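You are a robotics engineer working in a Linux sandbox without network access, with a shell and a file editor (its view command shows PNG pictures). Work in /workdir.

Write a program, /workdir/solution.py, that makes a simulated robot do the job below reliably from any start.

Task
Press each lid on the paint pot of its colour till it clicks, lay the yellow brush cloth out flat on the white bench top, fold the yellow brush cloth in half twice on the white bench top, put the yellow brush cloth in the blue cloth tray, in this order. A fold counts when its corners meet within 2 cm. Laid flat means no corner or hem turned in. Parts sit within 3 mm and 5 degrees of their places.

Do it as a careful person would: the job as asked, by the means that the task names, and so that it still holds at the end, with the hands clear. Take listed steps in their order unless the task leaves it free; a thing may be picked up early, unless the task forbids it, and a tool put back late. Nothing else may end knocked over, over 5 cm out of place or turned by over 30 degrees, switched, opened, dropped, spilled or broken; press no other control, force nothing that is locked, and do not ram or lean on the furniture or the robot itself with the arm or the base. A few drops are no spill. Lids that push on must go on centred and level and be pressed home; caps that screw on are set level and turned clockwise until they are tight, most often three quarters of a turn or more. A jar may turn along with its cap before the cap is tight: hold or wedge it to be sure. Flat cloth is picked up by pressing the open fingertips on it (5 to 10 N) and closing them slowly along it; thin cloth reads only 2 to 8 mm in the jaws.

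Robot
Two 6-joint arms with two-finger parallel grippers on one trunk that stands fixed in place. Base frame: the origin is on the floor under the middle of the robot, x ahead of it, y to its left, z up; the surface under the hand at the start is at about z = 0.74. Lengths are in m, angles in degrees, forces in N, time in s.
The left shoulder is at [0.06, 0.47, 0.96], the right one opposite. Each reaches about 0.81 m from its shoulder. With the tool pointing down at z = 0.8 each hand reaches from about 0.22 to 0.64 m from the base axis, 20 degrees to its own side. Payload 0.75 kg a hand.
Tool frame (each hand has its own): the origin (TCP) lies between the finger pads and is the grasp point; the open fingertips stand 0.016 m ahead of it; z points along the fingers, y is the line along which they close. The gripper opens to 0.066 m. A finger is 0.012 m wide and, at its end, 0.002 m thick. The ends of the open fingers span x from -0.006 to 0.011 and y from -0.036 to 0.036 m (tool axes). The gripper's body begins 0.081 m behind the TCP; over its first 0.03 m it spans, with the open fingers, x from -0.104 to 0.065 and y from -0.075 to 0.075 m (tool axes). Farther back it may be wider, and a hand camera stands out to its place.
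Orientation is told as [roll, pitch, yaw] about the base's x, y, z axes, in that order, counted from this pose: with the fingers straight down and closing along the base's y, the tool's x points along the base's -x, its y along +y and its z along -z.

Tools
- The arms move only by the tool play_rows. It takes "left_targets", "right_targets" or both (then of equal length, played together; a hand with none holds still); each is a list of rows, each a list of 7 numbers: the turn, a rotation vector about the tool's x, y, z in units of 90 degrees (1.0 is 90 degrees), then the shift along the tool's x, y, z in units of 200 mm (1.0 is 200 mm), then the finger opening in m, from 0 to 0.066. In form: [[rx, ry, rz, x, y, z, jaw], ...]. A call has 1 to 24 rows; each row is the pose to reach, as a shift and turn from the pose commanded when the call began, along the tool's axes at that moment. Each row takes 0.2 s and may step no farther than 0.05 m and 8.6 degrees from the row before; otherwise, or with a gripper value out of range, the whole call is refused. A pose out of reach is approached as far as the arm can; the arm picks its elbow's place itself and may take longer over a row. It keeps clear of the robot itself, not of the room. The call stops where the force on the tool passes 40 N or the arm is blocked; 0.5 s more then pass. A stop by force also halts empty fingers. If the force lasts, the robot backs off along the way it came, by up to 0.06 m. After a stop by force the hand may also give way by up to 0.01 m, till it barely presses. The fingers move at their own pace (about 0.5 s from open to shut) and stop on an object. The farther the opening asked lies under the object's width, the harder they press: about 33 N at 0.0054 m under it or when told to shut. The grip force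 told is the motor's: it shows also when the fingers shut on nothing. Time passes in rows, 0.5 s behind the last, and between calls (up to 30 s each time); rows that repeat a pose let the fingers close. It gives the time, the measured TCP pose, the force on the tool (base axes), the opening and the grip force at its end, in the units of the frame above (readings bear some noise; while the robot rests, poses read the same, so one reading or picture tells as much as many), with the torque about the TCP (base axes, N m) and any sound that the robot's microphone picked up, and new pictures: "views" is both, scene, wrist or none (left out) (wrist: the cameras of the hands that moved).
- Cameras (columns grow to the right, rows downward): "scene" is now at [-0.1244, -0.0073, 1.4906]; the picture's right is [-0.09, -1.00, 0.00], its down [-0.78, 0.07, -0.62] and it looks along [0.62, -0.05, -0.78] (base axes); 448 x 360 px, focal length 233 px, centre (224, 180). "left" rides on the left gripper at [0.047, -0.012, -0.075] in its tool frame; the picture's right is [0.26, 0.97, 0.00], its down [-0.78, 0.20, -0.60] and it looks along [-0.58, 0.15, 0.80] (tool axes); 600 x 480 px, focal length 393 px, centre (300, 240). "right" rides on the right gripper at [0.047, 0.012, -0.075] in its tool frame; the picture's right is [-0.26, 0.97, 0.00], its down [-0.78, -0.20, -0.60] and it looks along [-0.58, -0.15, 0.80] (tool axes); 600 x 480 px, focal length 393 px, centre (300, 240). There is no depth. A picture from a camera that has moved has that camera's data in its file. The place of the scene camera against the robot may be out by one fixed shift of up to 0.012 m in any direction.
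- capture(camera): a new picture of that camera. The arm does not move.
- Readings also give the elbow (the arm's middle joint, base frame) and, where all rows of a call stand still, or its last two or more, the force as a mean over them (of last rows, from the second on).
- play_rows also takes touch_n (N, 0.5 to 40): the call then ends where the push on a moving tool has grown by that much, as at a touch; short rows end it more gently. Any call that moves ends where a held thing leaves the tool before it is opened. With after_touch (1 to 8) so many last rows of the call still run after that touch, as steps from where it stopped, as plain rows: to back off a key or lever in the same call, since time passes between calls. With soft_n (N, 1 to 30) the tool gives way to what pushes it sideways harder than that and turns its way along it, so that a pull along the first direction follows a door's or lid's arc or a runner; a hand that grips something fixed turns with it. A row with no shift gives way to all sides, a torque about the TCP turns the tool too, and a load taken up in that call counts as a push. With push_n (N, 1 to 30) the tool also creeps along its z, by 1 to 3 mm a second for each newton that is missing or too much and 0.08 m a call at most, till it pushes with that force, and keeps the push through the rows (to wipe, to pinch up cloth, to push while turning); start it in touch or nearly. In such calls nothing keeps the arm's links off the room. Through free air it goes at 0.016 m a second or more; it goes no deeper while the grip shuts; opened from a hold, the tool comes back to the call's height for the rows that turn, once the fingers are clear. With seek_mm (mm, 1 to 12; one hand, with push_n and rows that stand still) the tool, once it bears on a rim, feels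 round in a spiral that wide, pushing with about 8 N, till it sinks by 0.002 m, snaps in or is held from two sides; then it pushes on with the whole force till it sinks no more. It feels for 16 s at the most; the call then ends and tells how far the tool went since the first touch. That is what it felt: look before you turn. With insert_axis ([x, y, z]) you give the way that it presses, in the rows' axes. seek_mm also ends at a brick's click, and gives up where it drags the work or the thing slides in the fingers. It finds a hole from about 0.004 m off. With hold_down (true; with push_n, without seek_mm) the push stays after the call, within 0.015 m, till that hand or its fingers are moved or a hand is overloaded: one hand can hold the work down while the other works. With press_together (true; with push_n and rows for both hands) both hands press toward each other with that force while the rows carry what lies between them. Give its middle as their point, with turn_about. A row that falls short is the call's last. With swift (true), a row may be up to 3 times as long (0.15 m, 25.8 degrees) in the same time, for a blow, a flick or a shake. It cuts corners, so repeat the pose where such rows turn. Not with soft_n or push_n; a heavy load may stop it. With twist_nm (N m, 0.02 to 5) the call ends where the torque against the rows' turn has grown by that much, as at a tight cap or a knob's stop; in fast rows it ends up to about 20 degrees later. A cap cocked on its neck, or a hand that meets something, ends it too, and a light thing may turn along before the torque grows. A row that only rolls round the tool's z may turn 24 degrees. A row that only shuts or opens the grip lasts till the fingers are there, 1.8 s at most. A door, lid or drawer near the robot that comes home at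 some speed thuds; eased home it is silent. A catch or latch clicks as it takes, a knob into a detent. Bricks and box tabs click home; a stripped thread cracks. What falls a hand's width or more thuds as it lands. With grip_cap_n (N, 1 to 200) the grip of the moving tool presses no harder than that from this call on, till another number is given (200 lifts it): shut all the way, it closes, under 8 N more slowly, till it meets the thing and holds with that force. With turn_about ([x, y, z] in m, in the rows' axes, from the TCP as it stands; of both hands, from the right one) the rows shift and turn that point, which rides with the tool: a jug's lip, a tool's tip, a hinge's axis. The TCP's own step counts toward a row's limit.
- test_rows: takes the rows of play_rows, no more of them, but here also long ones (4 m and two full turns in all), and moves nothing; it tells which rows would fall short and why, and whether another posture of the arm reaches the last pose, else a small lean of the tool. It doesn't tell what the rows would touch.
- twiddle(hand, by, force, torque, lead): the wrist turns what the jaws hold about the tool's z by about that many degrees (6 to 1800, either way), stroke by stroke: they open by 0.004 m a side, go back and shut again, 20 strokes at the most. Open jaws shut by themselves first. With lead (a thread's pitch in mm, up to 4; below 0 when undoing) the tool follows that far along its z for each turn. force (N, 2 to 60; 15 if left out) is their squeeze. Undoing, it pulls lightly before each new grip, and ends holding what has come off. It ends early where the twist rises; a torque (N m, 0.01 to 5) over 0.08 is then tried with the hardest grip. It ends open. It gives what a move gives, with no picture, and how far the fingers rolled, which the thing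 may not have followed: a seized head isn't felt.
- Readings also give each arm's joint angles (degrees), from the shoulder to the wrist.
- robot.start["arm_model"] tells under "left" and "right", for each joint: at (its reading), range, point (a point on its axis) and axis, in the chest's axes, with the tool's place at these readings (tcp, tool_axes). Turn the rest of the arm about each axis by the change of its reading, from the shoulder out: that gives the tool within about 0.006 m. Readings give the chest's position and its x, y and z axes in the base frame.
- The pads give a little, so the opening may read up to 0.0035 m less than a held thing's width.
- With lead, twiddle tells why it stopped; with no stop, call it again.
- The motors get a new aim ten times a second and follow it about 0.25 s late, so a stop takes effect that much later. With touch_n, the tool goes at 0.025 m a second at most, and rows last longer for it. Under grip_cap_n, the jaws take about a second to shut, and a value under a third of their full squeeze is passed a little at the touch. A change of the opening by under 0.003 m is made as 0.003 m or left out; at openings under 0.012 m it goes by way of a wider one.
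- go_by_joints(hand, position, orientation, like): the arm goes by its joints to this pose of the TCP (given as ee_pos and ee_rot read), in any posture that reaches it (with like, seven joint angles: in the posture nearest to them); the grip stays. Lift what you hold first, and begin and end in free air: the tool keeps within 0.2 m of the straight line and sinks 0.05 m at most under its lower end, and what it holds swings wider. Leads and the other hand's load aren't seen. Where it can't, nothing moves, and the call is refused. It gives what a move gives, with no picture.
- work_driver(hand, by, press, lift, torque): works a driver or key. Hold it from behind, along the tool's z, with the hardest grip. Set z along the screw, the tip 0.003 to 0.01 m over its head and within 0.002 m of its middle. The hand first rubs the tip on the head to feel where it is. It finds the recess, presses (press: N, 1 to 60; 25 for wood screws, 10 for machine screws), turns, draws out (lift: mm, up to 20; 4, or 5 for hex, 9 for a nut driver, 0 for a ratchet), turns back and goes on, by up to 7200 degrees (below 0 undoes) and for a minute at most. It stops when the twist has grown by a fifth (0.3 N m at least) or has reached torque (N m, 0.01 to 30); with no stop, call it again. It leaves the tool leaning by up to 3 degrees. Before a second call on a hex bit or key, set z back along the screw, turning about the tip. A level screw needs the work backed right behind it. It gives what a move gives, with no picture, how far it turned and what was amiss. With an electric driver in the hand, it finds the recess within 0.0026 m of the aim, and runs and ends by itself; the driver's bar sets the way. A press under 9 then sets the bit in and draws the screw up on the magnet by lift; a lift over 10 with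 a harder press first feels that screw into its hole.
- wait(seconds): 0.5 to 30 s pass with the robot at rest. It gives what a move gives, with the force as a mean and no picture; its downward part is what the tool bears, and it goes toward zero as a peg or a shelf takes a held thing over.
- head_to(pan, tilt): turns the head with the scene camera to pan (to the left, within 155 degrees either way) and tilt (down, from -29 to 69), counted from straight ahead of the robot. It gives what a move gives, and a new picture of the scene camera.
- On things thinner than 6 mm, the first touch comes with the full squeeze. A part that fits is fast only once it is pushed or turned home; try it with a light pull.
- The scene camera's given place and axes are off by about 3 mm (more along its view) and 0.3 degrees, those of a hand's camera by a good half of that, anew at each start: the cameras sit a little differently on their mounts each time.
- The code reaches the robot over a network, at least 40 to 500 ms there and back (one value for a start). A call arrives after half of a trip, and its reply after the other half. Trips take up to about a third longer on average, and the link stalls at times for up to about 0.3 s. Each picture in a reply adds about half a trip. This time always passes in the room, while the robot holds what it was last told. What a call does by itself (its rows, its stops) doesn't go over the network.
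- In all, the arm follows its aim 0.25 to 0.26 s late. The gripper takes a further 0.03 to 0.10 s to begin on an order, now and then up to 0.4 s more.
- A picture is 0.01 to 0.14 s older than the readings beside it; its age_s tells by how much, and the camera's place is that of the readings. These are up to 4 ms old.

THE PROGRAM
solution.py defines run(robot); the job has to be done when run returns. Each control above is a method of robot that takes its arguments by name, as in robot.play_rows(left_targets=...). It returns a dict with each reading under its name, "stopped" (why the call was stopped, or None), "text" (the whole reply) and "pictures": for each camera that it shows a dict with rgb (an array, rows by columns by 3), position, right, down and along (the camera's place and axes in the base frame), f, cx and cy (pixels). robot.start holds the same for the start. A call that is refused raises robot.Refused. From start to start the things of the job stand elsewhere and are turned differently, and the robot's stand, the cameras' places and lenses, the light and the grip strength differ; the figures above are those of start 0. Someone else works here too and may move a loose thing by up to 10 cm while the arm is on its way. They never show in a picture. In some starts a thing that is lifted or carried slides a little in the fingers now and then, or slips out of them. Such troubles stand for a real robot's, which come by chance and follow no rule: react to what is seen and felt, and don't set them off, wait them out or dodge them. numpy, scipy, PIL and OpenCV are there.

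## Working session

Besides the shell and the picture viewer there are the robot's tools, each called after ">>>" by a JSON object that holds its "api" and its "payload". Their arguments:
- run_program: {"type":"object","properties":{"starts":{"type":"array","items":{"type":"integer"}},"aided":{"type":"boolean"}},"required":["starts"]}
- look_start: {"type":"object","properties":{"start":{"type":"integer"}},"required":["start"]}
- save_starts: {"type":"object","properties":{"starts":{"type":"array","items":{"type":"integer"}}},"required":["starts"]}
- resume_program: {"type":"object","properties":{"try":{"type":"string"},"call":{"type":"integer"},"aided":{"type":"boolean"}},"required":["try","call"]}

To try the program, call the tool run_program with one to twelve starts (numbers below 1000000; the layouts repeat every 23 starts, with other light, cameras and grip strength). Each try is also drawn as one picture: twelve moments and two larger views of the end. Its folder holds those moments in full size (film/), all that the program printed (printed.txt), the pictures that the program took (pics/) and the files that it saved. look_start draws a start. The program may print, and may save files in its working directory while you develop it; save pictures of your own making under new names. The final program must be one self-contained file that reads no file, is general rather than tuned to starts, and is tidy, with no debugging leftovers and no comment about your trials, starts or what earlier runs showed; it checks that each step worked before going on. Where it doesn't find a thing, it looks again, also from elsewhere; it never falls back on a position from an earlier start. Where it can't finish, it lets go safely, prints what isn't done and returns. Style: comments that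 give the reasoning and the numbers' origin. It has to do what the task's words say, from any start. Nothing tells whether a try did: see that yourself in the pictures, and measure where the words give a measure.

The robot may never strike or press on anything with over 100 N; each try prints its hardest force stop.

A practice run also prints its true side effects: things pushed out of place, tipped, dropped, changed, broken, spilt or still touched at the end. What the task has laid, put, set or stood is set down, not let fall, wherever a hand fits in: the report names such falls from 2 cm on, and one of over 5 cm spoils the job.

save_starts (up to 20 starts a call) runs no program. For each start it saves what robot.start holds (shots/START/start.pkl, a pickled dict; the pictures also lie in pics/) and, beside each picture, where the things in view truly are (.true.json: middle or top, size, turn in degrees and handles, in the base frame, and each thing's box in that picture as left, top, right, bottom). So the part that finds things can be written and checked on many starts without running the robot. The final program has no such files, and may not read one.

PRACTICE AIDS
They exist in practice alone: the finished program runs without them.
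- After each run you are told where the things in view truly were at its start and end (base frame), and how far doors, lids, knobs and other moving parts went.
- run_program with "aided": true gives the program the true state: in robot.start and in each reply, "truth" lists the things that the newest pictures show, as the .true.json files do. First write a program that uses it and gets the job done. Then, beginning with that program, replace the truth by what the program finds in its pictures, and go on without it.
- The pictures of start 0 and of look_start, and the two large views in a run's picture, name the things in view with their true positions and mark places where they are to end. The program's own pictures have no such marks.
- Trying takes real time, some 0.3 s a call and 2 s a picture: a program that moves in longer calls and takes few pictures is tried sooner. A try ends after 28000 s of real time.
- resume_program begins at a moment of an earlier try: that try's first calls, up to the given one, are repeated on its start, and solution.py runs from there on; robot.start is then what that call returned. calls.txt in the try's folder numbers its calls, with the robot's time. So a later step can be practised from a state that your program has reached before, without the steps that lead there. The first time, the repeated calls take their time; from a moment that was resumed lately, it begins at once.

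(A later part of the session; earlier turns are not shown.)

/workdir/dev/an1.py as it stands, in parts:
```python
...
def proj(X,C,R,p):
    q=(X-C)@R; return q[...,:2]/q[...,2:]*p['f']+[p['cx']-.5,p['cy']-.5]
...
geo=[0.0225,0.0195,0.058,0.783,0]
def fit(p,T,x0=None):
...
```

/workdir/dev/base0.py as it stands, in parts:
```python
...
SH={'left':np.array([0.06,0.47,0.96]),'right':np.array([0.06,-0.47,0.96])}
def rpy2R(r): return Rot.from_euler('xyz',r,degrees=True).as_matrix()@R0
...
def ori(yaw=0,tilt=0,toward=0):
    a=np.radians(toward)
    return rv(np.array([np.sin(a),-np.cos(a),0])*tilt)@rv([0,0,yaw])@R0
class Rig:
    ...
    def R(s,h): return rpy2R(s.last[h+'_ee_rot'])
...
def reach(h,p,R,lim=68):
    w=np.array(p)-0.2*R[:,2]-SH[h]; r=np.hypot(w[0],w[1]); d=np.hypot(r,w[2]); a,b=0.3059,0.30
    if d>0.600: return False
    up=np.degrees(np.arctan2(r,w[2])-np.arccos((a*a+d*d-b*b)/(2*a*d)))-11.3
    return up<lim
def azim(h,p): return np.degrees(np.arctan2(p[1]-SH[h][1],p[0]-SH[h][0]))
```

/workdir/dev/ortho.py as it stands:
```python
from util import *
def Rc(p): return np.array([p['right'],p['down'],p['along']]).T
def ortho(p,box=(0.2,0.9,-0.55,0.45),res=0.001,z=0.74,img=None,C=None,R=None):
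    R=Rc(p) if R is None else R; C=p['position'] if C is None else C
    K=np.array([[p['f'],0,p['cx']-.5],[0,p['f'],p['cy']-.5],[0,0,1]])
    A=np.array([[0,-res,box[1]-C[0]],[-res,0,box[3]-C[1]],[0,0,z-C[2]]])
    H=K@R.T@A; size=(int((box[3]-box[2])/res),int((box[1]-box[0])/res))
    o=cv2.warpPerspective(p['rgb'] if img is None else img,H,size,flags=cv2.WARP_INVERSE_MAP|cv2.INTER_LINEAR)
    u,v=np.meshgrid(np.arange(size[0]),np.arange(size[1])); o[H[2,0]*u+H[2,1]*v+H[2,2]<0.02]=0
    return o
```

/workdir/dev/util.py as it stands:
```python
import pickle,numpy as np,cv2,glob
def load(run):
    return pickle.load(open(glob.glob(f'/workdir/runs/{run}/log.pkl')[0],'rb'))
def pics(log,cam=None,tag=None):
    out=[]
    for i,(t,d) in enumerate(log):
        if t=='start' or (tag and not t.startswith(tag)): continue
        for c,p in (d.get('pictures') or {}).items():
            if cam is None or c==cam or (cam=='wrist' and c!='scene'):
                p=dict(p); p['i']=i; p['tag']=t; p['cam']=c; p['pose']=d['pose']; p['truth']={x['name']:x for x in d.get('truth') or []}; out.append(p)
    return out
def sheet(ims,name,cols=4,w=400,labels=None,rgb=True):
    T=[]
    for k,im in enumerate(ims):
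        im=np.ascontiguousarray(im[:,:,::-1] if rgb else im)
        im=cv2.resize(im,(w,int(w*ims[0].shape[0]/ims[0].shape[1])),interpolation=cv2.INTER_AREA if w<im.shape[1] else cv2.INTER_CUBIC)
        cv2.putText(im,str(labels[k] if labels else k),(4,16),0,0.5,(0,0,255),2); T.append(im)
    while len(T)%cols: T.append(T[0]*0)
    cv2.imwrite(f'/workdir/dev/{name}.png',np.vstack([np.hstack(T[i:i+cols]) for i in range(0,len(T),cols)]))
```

View /workdir/dev/a.png

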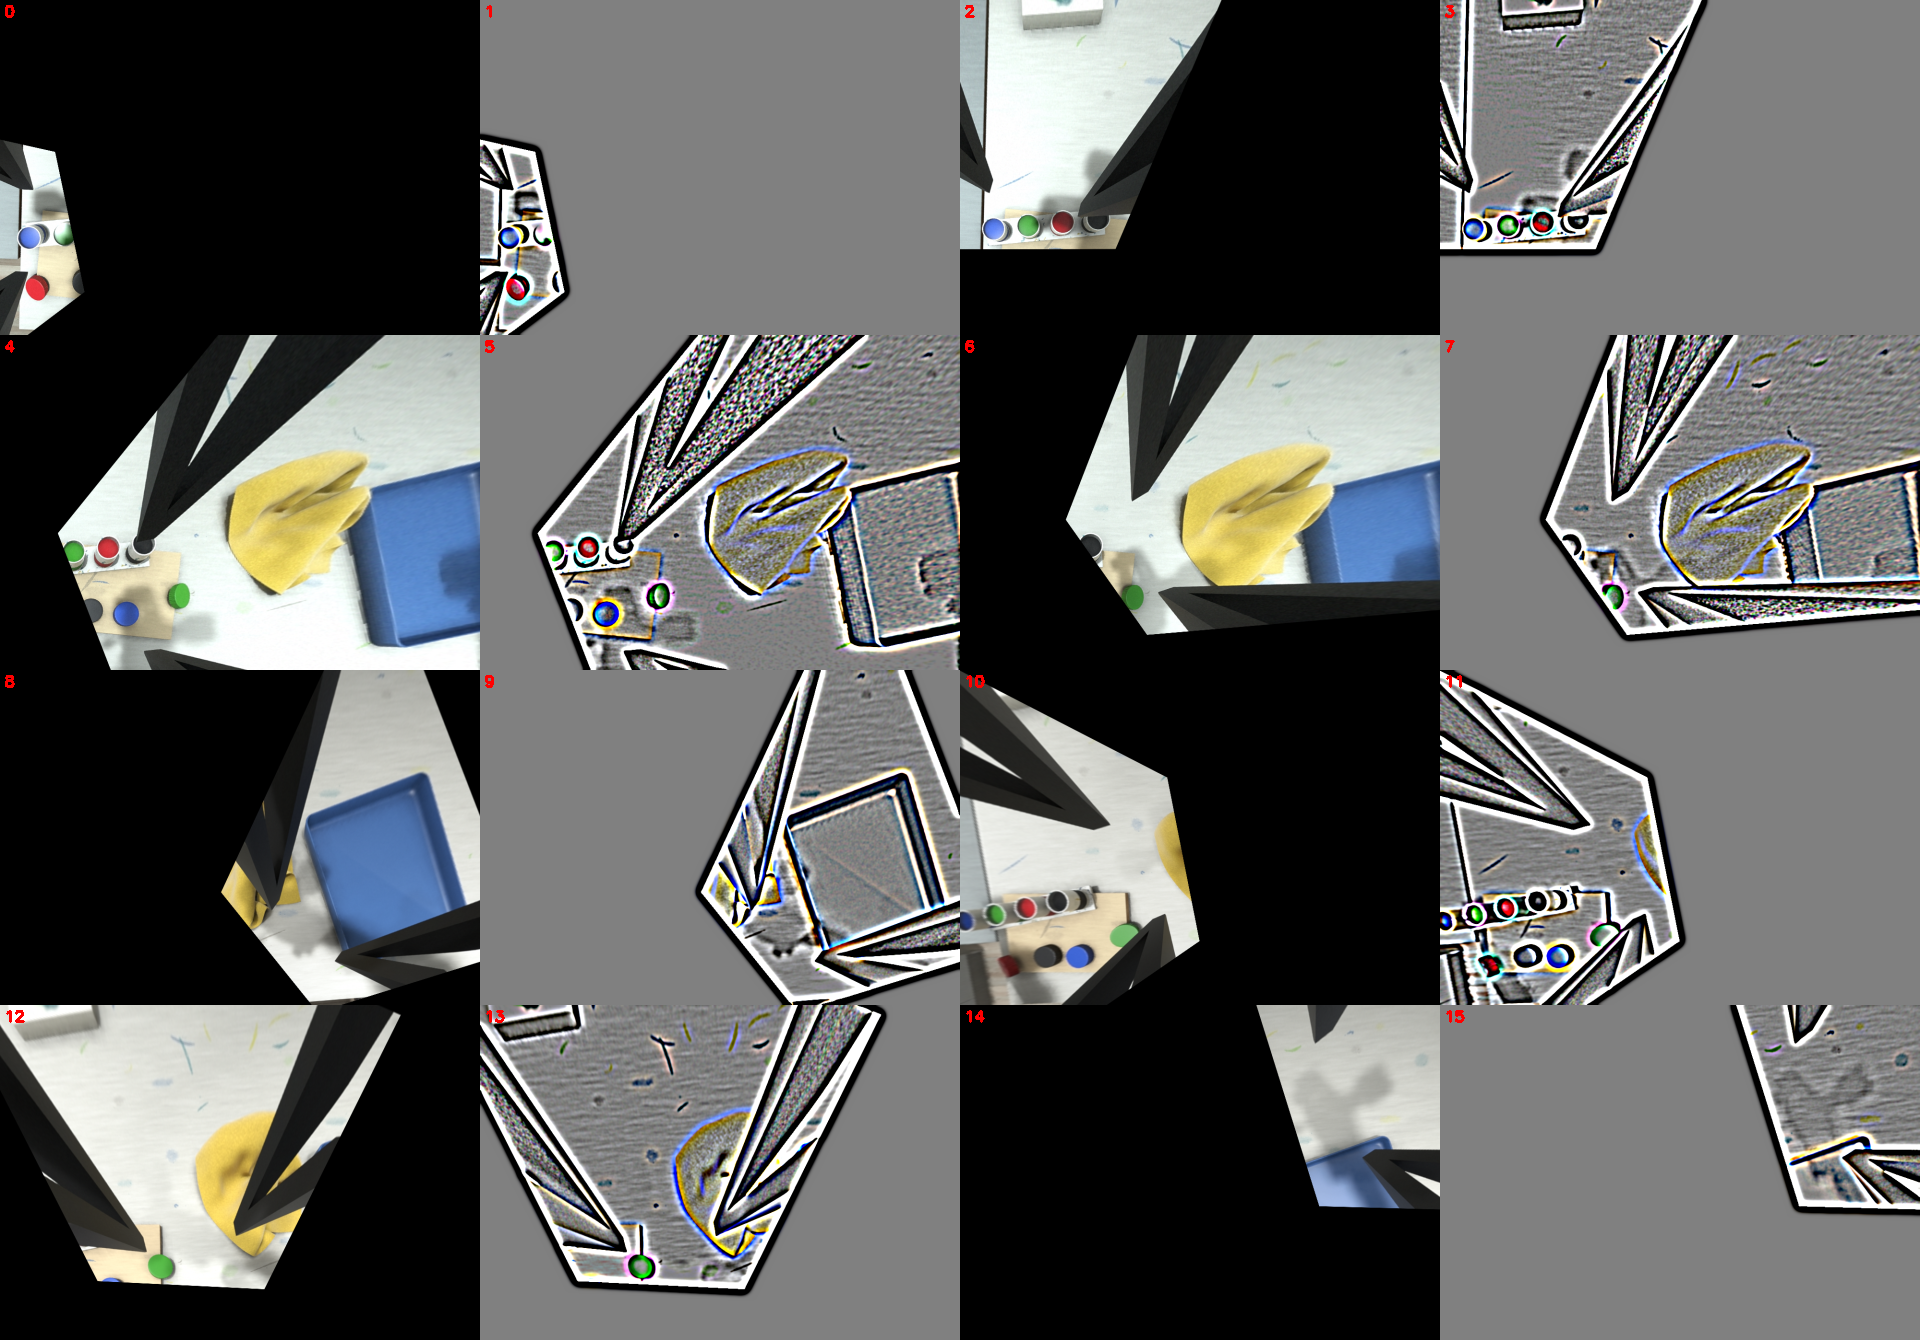

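```bash
cd /workdir/dev; cat > an2.py <<'EOF'
from ortho import *
import sys
from scipy.optimize import least_squares
from scipy.spatial.transform import Rotation as Rot
from scipy.sparse import lil_matrix
import an1
BOX=(0.2,1.0,-0.75,0.45); RES=0.0015
def texture(p,C,R):
    im=p['rgb'].astype(np.float32); sm=cv2.GaussianBlur(im,(0,0),1.5)
    br=sm.min(2); ref=sm[br>=np.percentile(br,80)].mean(0); q=sm/ref
    m=(q.min(2)>0.4)&(q.min(2)/q.max(2).clip(1e-3)>0.8)
    bad=cv2.morphologyEx((~m).astype(np.uint8),cv2.MORPH_OPEN,np.ones((7,7)))
    m=1-cv2.dilate(bad,np.ones((13,13)))
    g=np.log(im+5).mean(2)
    o=ortho(p,BOX,RES,img=np.dstack([cv2.GaussianBlur(g,(0,0),.7),m.astype(np.float32)]),C=C,R=R)
    x=BOX[1]-np.arange(o.shape[0])[:,None]*RES; y=BOX[3]-np.arange(o.shape[1])[None]*RES
    m=((o[...,1]>.99)&(np.hypot(x-C[0],y-C[1])<2.2*(C[2]-.74))&(x>.225)&(x<.97)&(y<.385)&~((x>.82)&(y>.2))).astype(np.float32); g=o[...,0]*m
    B=lambda a,s:cv2.GaussianBlur(a,(0,0),s)
    hp=(B(g,.7)/B(m,.7).clip(1e-3)-B(g,3)/B(m,3).clip(1e-3))*m
    return np.tanh(hp/0.02),m
def px2w(uv): return np.c_[BOX[1]-uv[:,1]*RES,BOX[3]-uv[:,0]*RES,np.full(len(uv),.74)]
def ray(uv,C,R,p):
    d=(px2w(uv)-C)@R; return d/d[:,2:]
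def hit(d,C,R):
    w=d@R.T; return (C+w*((0.74-C[2])/w[:,2:]))[:,:2]
def patches(A,B,s,h=16,thr=.5):
    (a,ma),(b,mb)=A,B; k=np.ones((2*h+1,2*h+1))
    ok=cv2.erode(ma,k)*cv2.erode(mb,k); out=[]
    for v in range(h+s,a.shape[0]-h-s,h):
        for u in np.arange(h+s,a.shape[1]-h-s,h):
            if not ok[v,u]: continue
            c=cv2.matchTemplate(b[v-h-s:v+h+s+1,u-h-s:u+h+s+1],a[v-h:v+h+1,u-h:u+h+1],cv2.TM_CCOEFF_NORMED)
            j,i=np.unravel_index(c.argmax(),c.shape)
            if c[j,i]<thr or min(i,j)==0 or max(i,j)==2*s: continue
            f=lambda l,m,r:.5*(l-r)/(l-2*m+r)
            out.append((u,v,u+i-s+f(*c[j,i-1:i+2]),v+j-s+f(*c[j-1:j+2,i])))
    return np.array(out).reshape(-1,4)
run=sys.argv[1]; log=load(run); P=pics(log,'wrist'); T={t['name']:t for t in log[0][1]['truth']}
X=np.zeros((len(P),6))
def pose(i,x):
    p=P[i]; tcp=np.array(p['pose'][p['cam']+'_ee_pos']); Q=Rot.from_rotvec(x[:3]).as_matrix(); return tcp+x[3:]+Q@(p['position']-tcp),Q@Rc(p)
an1.geo[:]=[0.02265,0.0185,0.0595,0.7835,0]
for it,s in enumerate([30,12,4]):
    PS=[pose(i,X[i]) for i in range(len(P))]; TX=[texture(p,*PS[i]) for i,p in enumerate(P)]
    M=[]
    for i in range(len(P)):
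        for j in range(i):
            if (TX[i][1]*TX[j][1]).sum()<3000: continue
            m=patches(TX[i],TX[j],s,thr=.45 if it==0 else .5)
            if len(m)<8: continue
            H,inl=cv2.findHomography(m[:,:2],m[:,2:],cv2.RANSAC,1.5)
            if H is None or inl.sum()<8: continue
            m=m[inl[:,0]>0]; m=m[::max(1,len(m)//20)]
            M.append((i,j,ray(m[:,:2],*PS[i],P[i]),ray(m[:,2:],*PS[j],P[j])))
    AN=[]
    if it:
        for i,p in enumerate(P):
            try: x,e,d=an1.fit(p,T,X[i])
            except Exception: continue
            if e<.4 and d[3].sum()>170 and np.abs(x-X[i])[:3].max()<.04: AN.append((i,d))
    def f(z):
        z=z.reshape(-1,6); Q=[pose(i,x) for i,x in enumerate(z)]
        out=[((hit(a,*Q[i])-hit(b,*Q[j]))/0.001*.3/(Q[i][0][2]+Q[j][0][2]-1.48)*2).ravel() for i,j,a,b in M]
        for i,(Xm,E,n,ok,_,_) in AN: out.append(((an1.proj(Xm[ok],*Q[i],P[i])-E[ok])*n[ok]).sum(1)*.7)
        out.append((z/[.1,.1,.1,.02,.02,.02]).ravel()); return np.concatenate(out)
    n=len(f(X.ravel())); S=lil_matrix((n,X.size),dtype=int); k=0
    for i,j,a,b in M: S[k:k+2*len(a),6*i:6*i+6]=1; S[k:k+2*len(a),6*j:6*j+6]=1; k+=2*len(a)
    for i,d in AN: S[k:k+d[3].sum(),6*i:6*i+6]=1; k+=d[3].sum()
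    for q in range(X.size): S[k+q,q]=1
    from scipy.optimize._numdiff import approx_derivative,group_columns
    S=S.tocsr(); gr=group_columns(S); z=X.ravel().copy()
    for sc in ([20,10,5,3,2,1,1,1] if it==0 else [4,2,1,1,.7,.7]):
        r=f(z); J=approx_derivative(f,z,method='2-point',sparsity=(S,gr),f0=r); w=1/(1+(r/sc)**2); w[-X.size:]=1
        Hs=(J.T@J.multiply(w[:,None])).toarray(); z-=np.linalg.solve(Hs,J.T@(w*r))
    X=z.reshape(-1,6); print(it,len(M),len(AN),np.median(abs(r)))
sd=np.sqrt(np.diag(np.linalg.inv(Hs))).reshape(-1,6)*.5
pickle.dump(([{k:v for k,v in p.items() if k!='rgb'} for p in P],X,sd,log[0][1]['arm_model']),open(f'ba_{run}.pkl','wb'))
EOF
for r in 006_start1 006_start14; do python3 an2.py $r & done; wait; python3 an2.py 006_start8; python3 -c "
import pickle,numpy as np
np.set_printoptions(suppress=True,linewidth=200)
P,X,sd,am=pickle.load(open('ba_006_start1.pkl','rb'))
for p,x,s in zip(P,X,sd):
    if np.degrees(s[:3]).max()<.3: print(p['cam'][0],np.round(p['pose'][p['cam']+'_joint angles']).astype(int),np.degrees(x[:3]).round(1),(x[3:]*1000).round(1),np.degrees(s[:3]).max().round(2))
"
```

```text
0 325 0 0.33018690949696855
1 464 5 0.14408225658661428
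2 459 6 0.1249915734911691
0 226 0 0.3059849208826856
1 472 4 0.15924218806279747
2 471 4 0.14509172679859006
0 259 0 0.3130332344167559
1 388 4 0.16384195206812072
2 383 4 0.1510605603029658
l [ 27  13   0 100   0  70  12] [1.6 3.  2.7] [1.1 4.8 3.6] 0.05
l [ 42 -10   0 124   0  58 -40] [2.  3.  2.6] [-0.7  8.3  1.6] 0.04
l [ 45  13   0 109   0  39 -23] [1.9 3.2 2.6] [ 0.4  7.5 -0.5] 0.05
l [ 54  19   0  80   0  72 -53] [2.7 2.5 2.6] [-0.   9.1  1. ] 0.04
l [14 34  0 57  0 80 10] [0.8 3.  2.9] [-0.1 -0.5  0.5] 0.3
l [ 55  40   0  40   0 102   4] [2.9 2.  2.7] [1.6 7.5 2.6] 0.04
l [29 31  0 76  0 54 81] [1.3 3.4 2.8] [2.5 5.2 0.1] 0.09
l [ 38  21   0  79   0  72 -84] [1.9 3.1 2.7] [-2.   7.3  1. ] 0.04
l [ 25  15   0 109   0  29  72] [0.2 3.3 2.4] [ 2.2  6.9 -2.3] 0.08
l [59 17  0 85  0 49 86] [2.2 2.7 2.4] [ 4.4 10.2 -3. ] 0.04
l [46 25  0 96  0 30 35] [1.5 3.3 2.3] [ 3.1  7.6 -2.7] 0.05
l [ 22  18   0  98   0  46 -68] [0.5 3.7 2.6] [-2.1  3.6 -0.5] 0.05
l [16 20  0 97  0 44 -5] [-0.1  3.5  2.5] [0.5 3.2 0.3] 0.06
l [19 25  0 70  0 67 38] [0.2 3.4 2.5] [1.7 4.2 0.6] 0.12
l [  44   42    0   53    0   66 -118] [2.  3.1 2.6] [-1.7  9.5 -2.1] 0.05
l [ 37  39   0  55   0  68 -72] [1.5 3.4 2.6] [-1.6  6.1 -1.4] 0.04
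l [  37   52    0   42    0   58 -102] [1.2 3.7 2.3] [-1.7  7.3 -4.1] 0.05
l [ 27  39   0  66   0  77 -30] [1.5 3.  2.7] [0.  4.1 2.5] 0.04
l [ 34  12   0 100   0  60  21] [1.5 3.  2.7] [1.3 6.5 1.7] 0.05
l [ 38  27   0  81   0  44 -32] [1.1 3.6 2.3] [ 0.3  5.5 -2.5] 0.04
l [ 58  19   0  97   0  46 -44] [2.5 2.6 2.5] [ 1.   9.7 -2. ] 0.05
r [ 49  35   0  70   0  58 -64] [ 3.7  3.1 -5.4] [ 1.9 -3.6  4. ] 0.04
r [62 41  0 54  0 76 49] [ 2.8  3.6 -4.9] [-0.4 -1.1  4.1] 0.04
r [19 16  0 92  0 45 75] [ 5.6  1.1 -5.3] [ 1.4 -6.4  3.9] 0.07
r [49 21  0 91  0 50 28] [ 3.8  3.1 -5.8] [ 0.7 -3.6  3.7] 0.05
r [54  1  0 99  0 71 51] [ 3.3  3.2 -5.2] [-3.8 -1.1  3.7] 0.04
r [ 33  44   0  54   0  84 -97] [ 3.6  1.5 -5. ] [ 1.1 -1.8  3.1] 0.05
r [47 34  0 66  0 52 33] [ 4.4  3.5 -4.8] [ 2.6 -4.4  4.7] 0.04
r [ 52  -2   0 121   0  42   6] [ 3.4  3.2 -6.2] [-1.3 -3.8  3.2] 0.05
r [ 39 -12   0 127   0  47  27] [ 4.3  2.4 -5.8] [-1.7 -3.2  2.5] 0.05
r [ 48  46   0  37   0  79 -24] [ 3.9  3.2 -4. ] [ 1.5 -2.7  4.7] 0.04
r [ 54  23   0  95   0  34 102] [ 3.8  3.5 -5.9] [ 3.  -5.5  4. ] 0.04
r [ 48  28   0  78   0  46 -27] [ 4.1  3.5 -5.2] [ 2.7 -5.1  4.8] 0.04
r [ 40 -14   0 123   0  62 -17] [ 3.8  2.3 -5.8] [-4.2 -0.1  2.4] 0.05
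r [19 46  0 41  0 95 85] [ 4.1  0.8 -4.4] [ 2.6 -1.7  3.4] 0.09
r [  50   20    0   88    0   74 -109] [ 2.9  1.9 -5.7] [-2.9 -1.1  3.3] 0.17
r [ 36 -25   0 146   0  30  97] [ 4.6  2.5 -6.2] [-2.4 -1.1  4.8] 0.19
r [ 29  14   0 103   0  44  51] [ 4.6  1.5 -6.2] [ 1.  -4.5  2.3] 0.05
r [48 40  0 61  0 80 28] [ 3.2  2.4 -5.4] [-0.4 -1.   3.5] 0.05
r [ 40  -1   0 117   0  66   9] [ 3.3  1.8 -6.2] [-3.4  0.2  2.2] 0.05
r [ 26  33   0  80   0  49 -78] [ 4.6  1.5 -5.9] [ 2.  -5.8  3.3] 0.04
r [ 46   4   0 113   0  54 -90] [ 2.9  2.1 -6.3] [-2.4 -0.8  3.5] 0.13
r [63 34  0 60  0 77 92] [ 2.9  3.6 -4.8] [-0.9 -1.4  4.1] 0.04
r [ 50  11   0 112   0  49 -32] [ 3.   2.4 -6.6] [-1.7 -2.3  2.8] 0.05
```

```bash
cd /workdir/dev; cat > an3.py <<'EOF'
import pickle,numpy as np,sys
from scipy.spatial.transform import Rotation as Rot
np.set_printoptions(suppress=True,linewidth=220,precision=2)
def chain(m,q):
    R=np.eye(3);t=np.zeros(3);A=[];Pt=[]
    for a,p,q0,qi in zip(m['axis'],m['point'],m['at'],q):
        a=R@np.array(a);p=R@np.array(p)+t;A.append(a);Pt.append(p)
        Q=Rot.from_rotvec(a*np.radians(qi-q0)).as_matrix();R=Q@R;t=Q@(t-p)+p
    return np.array(A),np.array(Pt),R@np.array(m['tcp'])+t
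for run in sys.argv[1:]:
  P,X,sd,am=pickle.load(open(f'ba_{run}.pkl','rb'))
  for h in ['left','right']:
    I=[i for i,p in enumerate(P) if p['cam']==h and np.degrees(sd[i,:3]).max()<.11]
    for feats in ['j','jc','jcb','jcbg','jcbgs','jcbgst']:
        Js=[];Y=[]
        for i in I:
            q=P[i]['pose'][h+'_joint angles'];A,Pt,tcp=chain(am[h],q)
            Rt=Rot.from_euler('xyz',P[i]['pose'][h+'_ee_rot'],degrees=True).as_matrix()@np.diag([-1,1,-1])
            col=lambda k:np.r_[A[k],np.cross(A[k],tcp-Pt[k])]*np.pi/180
            cols=[col(k) for k in [0,1,3,4,5,6]];pr=[5]*6
            if 'c' in feats:
                cam=P[i]['position']-P[i]['pose'][h+'_ee_pos']
                for k in range(3): cols.append(np.r_[0,0,0,Rt[:,k]*.001]);pr.append(3)
                for k in range(3): cols.append(np.r_[Rt[:,k],np.cross(Rt[:,k],-cam)]*np.pi/180);pr.append(.3)
            if 'b' in feats:
                for k in range(3): cols.append(np.r_[0,0,0,np.eye(3)[k]*.001]);pr.append(5)
                for k in range(2): cols.append(np.r_[np.eye(3)[k],np.cross(np.eye(3)[k],tcp-Pt[1])]*np.pi/180);pr.append(.5)
            ms=[(Pt[1]*.3+Pt[3]*.7,.8,1),(Pt[4]*.6+Pt[3]*.4,.7,3),(Pt[5],.4,4),(Pt[5]*.55+tcp*.45,.9,6)]
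            tq=lambda k:sum(A[k]@np.cross(c-Pt[k],[0,0,-9.8*m]) for c,m,j in ms if j>=k)
            if 'g' in feats:
                for k in [1,3,4,5]: cols.append(col(k)*tq(k));pr.append(2)
            if 's' in feats:
                for k in [4,5]: cols.append(col(k)*np.tanh(tq(k)/.03));pr.append(1)
            if 't' in feats:
                for k in [0,1,3,4,5,6]: cols.append(col(k)*q[k]/100);pr.append(1)
            W=np.r_[[180/np.pi/.1]*3,[1000/.7]*3]
            Js.append(np.array(cols).T*W[:,None]);Y.append(X[i]*W)
        J=np.vstack(Js);y=np.concatenate(Y);th=np.linalg.solve(J.T@J+np.diag(1/np.array(pr)**2),J.T@y);r=(y-J@th).reshape(-1,6)
        print(run,h,len(I),feats,'rms deg',r[:,:3].std(0)*.1,'mm',r[:,3:].std(0)*.7)
        if feats in('jcbg','jcbgst'): print('     ',th[:6],th[6:12],th[12:17],th[17:])
EOF
python3 an3.py 006_start1 006_start14 006_start8
```

```text
006_start1 left 19 j rms deg [0.15 0.14 0.09] mm [1.67 2.56 0.96]
006_start1 left 19 jc rms deg [0.13 0.1  0.07] mm [1.15 2.48 0.86]
006_start1 left 19 jcb rms deg [0.09 0.06 0.06] mm [0.43 0.58 0.36]
006_start1 left 19 jcbg rms deg [0.09 0.06 0.06] mm [0.41 0.56 0.33]
      [0.2  0.36 0.26 0.08 3.4  2.89] [-1.63 -1.14 -1.16  0.18 -0.09 -0.  ] [10.04  2.93  2.8   0.12 -0.21] [ 0.   -0.11 -0.03  0.07]
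006_start1 left 19 jcbgs rms deg [0.09 0.06 0.06] mm [0.39 0.56 0.33]
006_start1 left 19 jcbgst rms deg [0.09 0.06 0.06] mm [0.23 0.5  0.33]
      [ 0.1   0.06 -0.47  0.07  3.22  2.88] [-1.65 -1.17 -1.65  0.17 -0.09 -0.  ] [10.1   2.66  1.52  0.1  -0.21] [ 0.03 -0.06 -0.01  0.24 -0.06  0.03  0.21  0.25  0.5  -0.    0.47  0.  ]
006_start1 right 20 j rms deg [0.14 0.08 0.11] mm [1.16 0.72 1.01]
006_start1 right 20 jc rms deg [0.09 0.09 0.08] mm [1.14 0.79 0.72]
006_start1 right 20 jcb rms deg [0.04 0.06 0.05] mm [0.5  0.59 0.46]
006_start1 right 20 jcbg rms deg [0.03 0.06 0.05] mm [0.51 0.61 0.41]
      [-1.24 -0.22  1.07  3.84 -0.98  3.3 ] [ 0.11  0.13 -0.58 -0.07  0.12  0.01] [ 0.35 -3.81  2.11  0.33 -0.13] [ 0.01 -0.1  -0.12 -0.12]
006_start1 right 20 jcbgs rms deg [0.03 0.05 0.05] mm [0.51 0.61 0.41]
006_start1 right 20 jcbgst rms deg [0.03 0.04 0.06] mm [0.27 0.31 0.29]
      [-1.35 -0.49  0.18  3.85 -1.58  3.31] [-0.01  0.12 -1.36 -0.08  0.11  0.01] [ 0.34 -4.    1.03  0.34 -0.16] [ 0.05 -0.09 -0.02  0.73 -0.16 -0.04  0.29  0.11  0.73  0.    1.03  0.02]
006_start14 left 21 j rms deg [0.13 0.19 0.07] mm [0.86 0.69 0.42]
006_start14 left 21 jc rms deg [0.14 0.14 0.07] mm [0.71 0.56 0.42]
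006_start14 left 21 jcb rms deg [0.13 0.14 0.07] mm [0.48 0.44 0.42]
006_start14 left 21 jcbg rms deg [0.12 0.13 0.07] mm [0.48 0.43 0.4 ]
      [-0.1  -0.56  0.78 -0.36  0.3  -1.18] [-0.22  0.75  3.04  0.16  0.02  0.  ] [ 0.28 -1.35  3.16  0.07  0.08] [ 0.02 -0.1   0.08  0.52]
006_start14 left 21 jcbgs rms deg [0.12 0.12 0.07] mm [0.49 0.44 0.4 ]
006_start14 left 21 jcbgst rms deg [0.12 0.12 0.06] mm [0.49 0.43 0.35]
      [-0.18 -0.66  0.51 -0.36  0.32 -1.2 ] [-0.2   0.74  2.75  0.15  0.03  0.  ] [ 0.55 -1.72  2.22  0.06  0.08] [ 0.01 -0.07  0.02  0.38  0.16  0.05  0.19  0.33  0.16 -0.01  0.11 -0.  ]
006_start14 right 23 j rms deg [0.09 0.09 0.05] mm [0.95 1.55 0.81]
006_start14 right 23 jc rms deg [0.07 0.07 0.06] mm [0.77 1.08 0.58]
006_start14 right 23 jcb rms deg [0.04 0.06 0.05] mm [0.4  0.34 0.43]
006_start14 right 23 jcbg rms deg [0.05 0.04 0.05] mm [0.37 0.34 0.41]
      [ 2.18 -0.06  0.1  -5.73 -1.49  3.45] [-1.59 -0.28 -1.02 -0.08  0.05  0.01] [-3.68  1.22  1.03 -0.27  0.22] [ 0.01 -0.15 -0.12  0.32]
006_start14 right 23 jcbgs rms deg [0.05 0.04 0.05] mm [0.37 0.34 0.41]
006_start14 right 23 jcbgst rms deg [0.05 0.04 0.05] mm [0.28 0.29 0.3 ]
      [ 2.21 -0.6  -0.85 -5.74 -1.37  3.44] [-1.64 -0.25 -1.06 -0.08  0.05  0.01] [-4.1   0.84  0.04 -0.26  0.21] [ 0.1  -0.09 -0.02  0.33 -0.19 -0.01 -0.06 -0.65  0.45  0.02  0.24  0.01]
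006_start8 left 18 j rms deg [0.18 0.12 0.11] mm [0.8  1.78 1.07]
006_start8 left 18 jc rms deg [0.13 0.08 0.09] mm [0.66 1.46 0.64]
006_start8 left 18 jcb rms deg [0.11 0.09 0.08] mm [0.43 0.65 0.46]
006_start8 left 18 jcbg rms deg [0.1  0.07 0.08] mm [0.42 0.67 0.5 ]
      [ 0.12  0.36 -0.2  -0.54  1.32  2.24] [-0.12  1.07  0.59  0.02  0.15 -0.01] [ 5.19  0.   -0.33 -0.08 -0.06] [-0.02  0.11  0.16 -0.32]
006_start8 left 18 jcbgs rms deg [0.1  0.07 0.08] mm [0.44 0.67 0.49]
006_start8 left 18 jcbgst rms deg [0.1  0.07 0.08] mm [0.34 0.64 0.46]
      [ 0.22  0.75  0.14 -0.52  1.    2.24] [-0.12  1.12  1.01  0.02  0.17 -0.01] [ 4.57  0.45  1.02 -0.07 -0.06] [-0.05  0.03  0.04 -0.12  0.31  0.05 -0.29  0.19 -0.09 -0.03  0.25  0.02]
006_start8 right 23 j rms deg [0.15 0.14 0.08] mm [1.2  1.39 0.85]
006_start8 right 23 jc rms deg [0.08 0.05 0.05] mm [0.75 0.95 0.62]
006_start8 right 23 jcb rms deg [0.05 0.03 0.04] mm [0.38 0.59 0.3 ]
006_start8 right 23 jcbg rms deg [0.05 0.03 0.04] mm [0.37 0.57 0.3 ]
      [-0.63 -0.24 -0.46  1.6   1.46  3.47] [-1.42 -0.32 -1.26 -0.15 -0.14  0.01] [ 2.89  1.03 -2.01  0.08  0.26] [ 0.    0.03 -0.07 -0.05]
006_start8 right 23 jcbgs rms deg [0.05 0.03 0.04] mm [0.37 0.57 0.3 ]
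006_start8 right 23 jcbgst rms deg [0.04 0.03 0.05] mm [0.28 0.4  0.25]
      [-0.56 -0.    0.38  1.61  1.51  3.45] [-1.4  -0.33 -1.11 -0.15 -0.13  0.01] [ 2.88  1.12 -1.27  0.07  0.27] [-0.03 -0.04 -0.02 -0.22 -0.2   0.02 -0.2  -0.04 -0.42 -0.01 -0.31  0.04]
```

```bash
cd /workdir
cd dev; cat > an4.py <<'EOF'
from util import *
from scipy.spatial.transform import Rotation as Rot
exec(open('base0.py').read())
np.set_printoptions(suppress=True,linewidth=220,precision=3)
def chain(m,q):
    R=np.eye(3);t=np.zeros(3);A=[];Pt=[]
    for a,p,q0,qi in zip(m['axis'],m['point'],m['at'],q):
        a=R@np.array(a);p=R@np.array(p)+t;A.append(a);Pt.append(p)
        Q=Rot.from_rotvec(a*np.radians(qi-q0)).as_matrix();R=Q@R;t=Q@(t-p)+p
    return np.array(A),np.array(Pt),R@np.array(m['tcp'])+t,R@np.array(m['tool_axes']).T
for run in ['006_start1','006_start14','006_start8']:
    log=load(run); am=log[0][1]['arm_model']; P=pics(log,'wrist'); rng=np.random.default_rng(1); k=0
    if run[-1]=='1':
        for h in SH: print(*chain(am[h],np.zeros(7)),sep='\n')
    for h in SH:
        n=0;E=[];prev=None;G=[];S=[];res=[]
        while n<26:
            p=np.array([rng.uniform(.28,.6),rng.uniform(-.02,.35) if h=='left' else rng.uniform(-.35,.05),rng.uniform(.88,1.02)])
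            R=ori(azim(h,p)+rng.uniform(-120,120),rng.choice([0,0,10,20,30]),azim(h,p))
            if not reach(h,p,R): continue
            n+=1; ps=P[k]['pose'];k+=1; q=np.array(ps[h+'_joint angles']); A,Pt,tcp,Rt=chain(am[h],q)
            res.append(tcp+[0,0,.96]-ps[h+'_ee_pos'])
            I=[0,1,3,4,5,6]; J=np.array([np.r_[A[i],np.cross(A[i],tcp-Pt[i])] for i in I]).T
            e=np.degrees(np.linalg.solve(J,np.r_[Rot.from_matrix(rpy2R(ps[h+'_ee_rot'])@R.T).as_rotvec(),ps[h+'_ee_pos']-p]))
            g=np.array([A[i]@np.cross(tcp*.3+Pt[5]*.7-Pt[i],[0,0,-1]) for i in I])
            if prev is not None: E.append(e);G.append(g);S.append(np.sign(q-prev)[I])
            prev=q
        E,G,S=map(np.array,(E,G,S)); print(run,h,'fk res',np.abs(res).max(0))
        for j in range(6):
            A=np.c_[G[:,j],S[:,j]]; c=np.linalg.lstsq(A,E[:,j],rcond=1e-3)[0]; print('   ',j,'mean',E[:,j].mean().round(2),'grav,fric',c,'res',(E[:,j]-A@c).std().round(2))
EOF
python3 an4.py
```

```text
[[ 0.  0. -1.]
 [ 0.  1.  0.]
 [ 0.  0.  0.]
 [ 0.  1.  0.]
 [ 0.  0. -1.]
 [-0.  1.  0.]
 [ 0.  0. -1.]]
[[ 0.06   0.47  -0.048]
 [ 0.06   0.47   0.   ]
 [ 0.06   0.47   0.   ]
 [ 0.12   0.47   0.3  ]
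 [ 0.12   0.47   0.5  ]
 [ 0.12   0.47   0.6  ]
 [ 0.12   0.47   0.705]]
[0.119 0.47  0.8  ]
[[ 1.     0.001 -0.001]
 [-0.001  1.    -0.   ]
 [ 0.001  0.     1.   ]]
[[ 0.  0.  1.]
 [-0.  1.  0.]
 [ 0.  0.  0.]
 [-0.  1.  0.]
 [ 0.  0.  1.]
 [ 0.  1. -0.]
 [ 0.  0.  1.]]
[[ 0.06  -0.47  -0.048]
 [ 0.06  -0.47   0.   ]
 [ 0.06  -0.47   0.   ]
 [ 0.12  -0.47   0.3  ]
 [ 0.12  -0.47   0.5  ]
 [ 0.12  -0.47   0.6  ]
 [ 0.12  -0.47   0.705]]
[ 0.12 -0.47  0.8 ]
[[ 1.    -0.001 -0.001]
 [ 0.001  1.     0.   ]
 [ 0.001 -0.     1.   ]]
006_start1 left fk res [0.    0.001 0.001]
    0 mean -0.04 grav,fric [ 0.    -0.183] res 0.16
    1 mean 1.08 grav,fric [ 2.4   -0.657] res 0.13
    2 mean 0.54 grav,fric [ 1.766 -0.434] res 0.15
    3 mean -0.02 grav,fric [-0.     0.048] res 0.1
    4 mean 0.09 grav,fric [ 5.068 -0.04 ] res 0.15
    5 mean 0.03 grav,fric [-0.    -0.326] res 0.2
006_start1 right fk res [0.001 0.    0.001]
    0 mean -0.01 grav,fric [ 0.    -0.212] res 0.1
    1 mean 1.1 grav,fric [ 2.359 -0.626] res 0.22
    2 mean 0.4 grav,fric [ 1.539 -0.474] res 0.17
    3 mean -0.05 grav,fric [-0.     0.086] res 0.1
    4 mean 0.14 grav,fric [ 9.598 -0.06 ] res 0.17
    5 mean 0.08 grav,fric [ 0.    -0.241] res 0.19
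006_start14 left fk res [0.    0.001 0.001]
    0 mean -0.04 grav,fric [ 0.    -0.226] res 0.15
    1 mean 1.06 grav,fric [ 2.339 -0.649] res 0.1
    2 mean 0.57 grav,fric [ 1.858 -0.446] res 0.11
    3 mean -0.03 grav,fric [-0.     0.082] res 0.11
    4 mean 0.07 grav,fric [ 3.946 -0.123] res 0.13
    5 mean 0.04 grav,fric [-0.    -0.356] res 0.21
006_start14 right fk res [0.001 0.001 0.001]
    0 mean 0.01 grav,fric [ 0.    -0.297] res 0.08
    1 mean 1.06 grav,fric [ 2.269 -0.64 ] res 0.21
    2 mean 0.49 grav,fric [ 1.802 -0.386] res 0.15
    3 mean 0.08 grav,fric [-0.     0.071] res 0.11
    4 mean 0.09 grav,fric [ 7.687 -0.101] res 0.18
    5 mean -0.06 grav,fric [-0.    -0.288] res 0.22
006_start8 left fk res [0.001 0.    0.001]
    0 mean -0.06 grav,fric [ 0.    -0.223] res 0.17
    1 mean 1.1 grav,fric [ 2.439 -0.68 ] res 0.12
    2 mean 0.52 grav,fric [ 1.692 -0.497] res 0.19
    3 mean 0.05 grav,fric [-0.     0.091] res 0.12
    4 mean 0.08 grav,fric [ 5.166 -0.066] res 0.22
    5 mean -0.04 grav,fric [-0.    -0.385] res 0.25
006_start8 right fk res [0.001 0.001 0.001]
    0 mean 0.03 grav,fric [ 0.    -0.278] res 0.1
    1 mean 1.1 grav,fric [ 2.341 -0.637] res 0.2
    2 mean 0.41 grav,fric [ 1.559 -0.371] res 0.21
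    3 mean -0.03 grav,fric [-0.     0.082] res 0.12
    4 mean 0.1 grav,fric [ 6.463 -0.13 ] res 0.19
    5 mean -0.01 grav,fric [-0.    -0.268] res 0.18
```

```bash
cd /workdir/dev; cat > an5.py <<'EOF'
exec(open('an4.py').read().split('for run in')[0])
for run in ['006_start1','006_start8']:
    log=load(run); am=log[0][1]['arm_model']; P=pics(log,'wrist'); rng=np.random.default_rng(1); k=0
    for h in SH:
        n=0;E=[];T=[];G=[]
        while n<26:
            p=np.array([rng.uniform(.28,.6),rng.uniform(-.02,.35) if h=='left' else rng.uniform(-.35,.05),rng.uniform(.88,1.02)])
            R=ori(azim(h,p)+rng.uniform(-120,120),rng.choice([0,0,10,20,30]),azim(h,p))
            if not reach(h,p,R): continue
            n+=1; ps=P[k]['pose'];k+=1; q=np.array(ps[h+'_joint angles']); A,Pt,tcp,Rt=chain(am[h],q)
            I=[0,1,3,4,5,6]; J=np.array([np.r_[A[i],np.cross(A[i],tcp-Pt[i])] for i in I]).T
            e=np.degrees(np.linalg.solve(J,np.r_[Rot.from_matrix(rpy2R(ps[h+'_ee_rot'])@R.T).as_rotvec(),ps[h+'_ee_pos']-p]))
            g=np.array([A[i]@np.cross(tcp*.3+Pt[5]*.7-Pt[i],[0,0,-1]) for i in I])
            E.append(e);G.append(g);T.append(J.T@np.r_[ps[h+'_torque'],ps[h+'_mean force']])
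        E,G,T=map(np.array,(E,G,T)); print(run,h)
        for j in range(6):
            A=np.c_[G[:,j],T[:,j]]; c=np.linalg.lstsq(A,E[:,j],rcond=1e-3)[0]; print('   ',j,'grav, deg/Nm',c,'res',(E[:,j]-A@c).std().round(2),'tq',T[:,j].std().round(2))
EOF
python3 an5.py
```

```text
006_start1 left
    0 grav, deg/Nm [0.    1.117] res 0.18 tq 0.13
    1 grav, deg/Nm [ 2.443 -0.432] res 0.64 tq 0.38
    2 grav, deg/Nm [1.546 0.309] res 0.21 tq 1.3
    3 grav, deg/Nm [-606.088    0.152] res 0.07 tq 0.06
    4 grav, deg/Nm [ 5.825 -0.012] res 0.16 tq 0.94
    5 grav, deg/Nm [-0.     6.322] res 0.22 tq 0.05
006_start1 right
    0 grav, deg/Nm [0.    1.186] res 0.19 tq 0.11
    1 grav, deg/Nm [ 3.28  -1.439] res 0.4 tq 0.4
    2 grav, deg/Nm [1.368 0.316] res 0.15 tq 1.53
    3 grav, deg/Nm [-912.67     0.358] res 0.07 tq 0.07
    4 grav, deg/Nm [ 9.755 -0.05 ] res 0.17 tq 1.06
    5 grav, deg/Nm [0.    4.805] res 0.21 tq 0.05
006_start8 left
    0 grav, deg/Nm [0.    1.585] res 0.18 tq 0.13
    1 grav, deg/Nm [ 2.568 -0.633] res 0.63 tq 0.4
    2 grav, deg/Nm [1.568 0.336] res 0.22 tq 1.44
    3 grav, deg/Nm [-1315.906     0.122] res 0.07 tq 0.06
    4 grav, deg/Nm [ 6.94  -0.048] res 0.23 tq 1.02
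    5 grav, deg/Nm [-0.     6.432] res 0.26 tq 0.06
006_start8 right
    0 grav, deg/Nm [0.    1.475] res 0.18 tq 0.15
    1 grav, deg/Nm [ 3.14  -1.548] res 0.56 tq 0.26
    2 grav, deg/Nm [1.449 0.285] res 0.22 tq 1.28
    3 grav, deg/Nm [-1383.465     0.171] res 0.08 tq 0.07
    4 grav, deg/Nm [ 7.058 -0.046] res 0.22 tq 0.93
    5 grav, deg/Nm [-0.     4.929] res 0.2 tq 0.05
```

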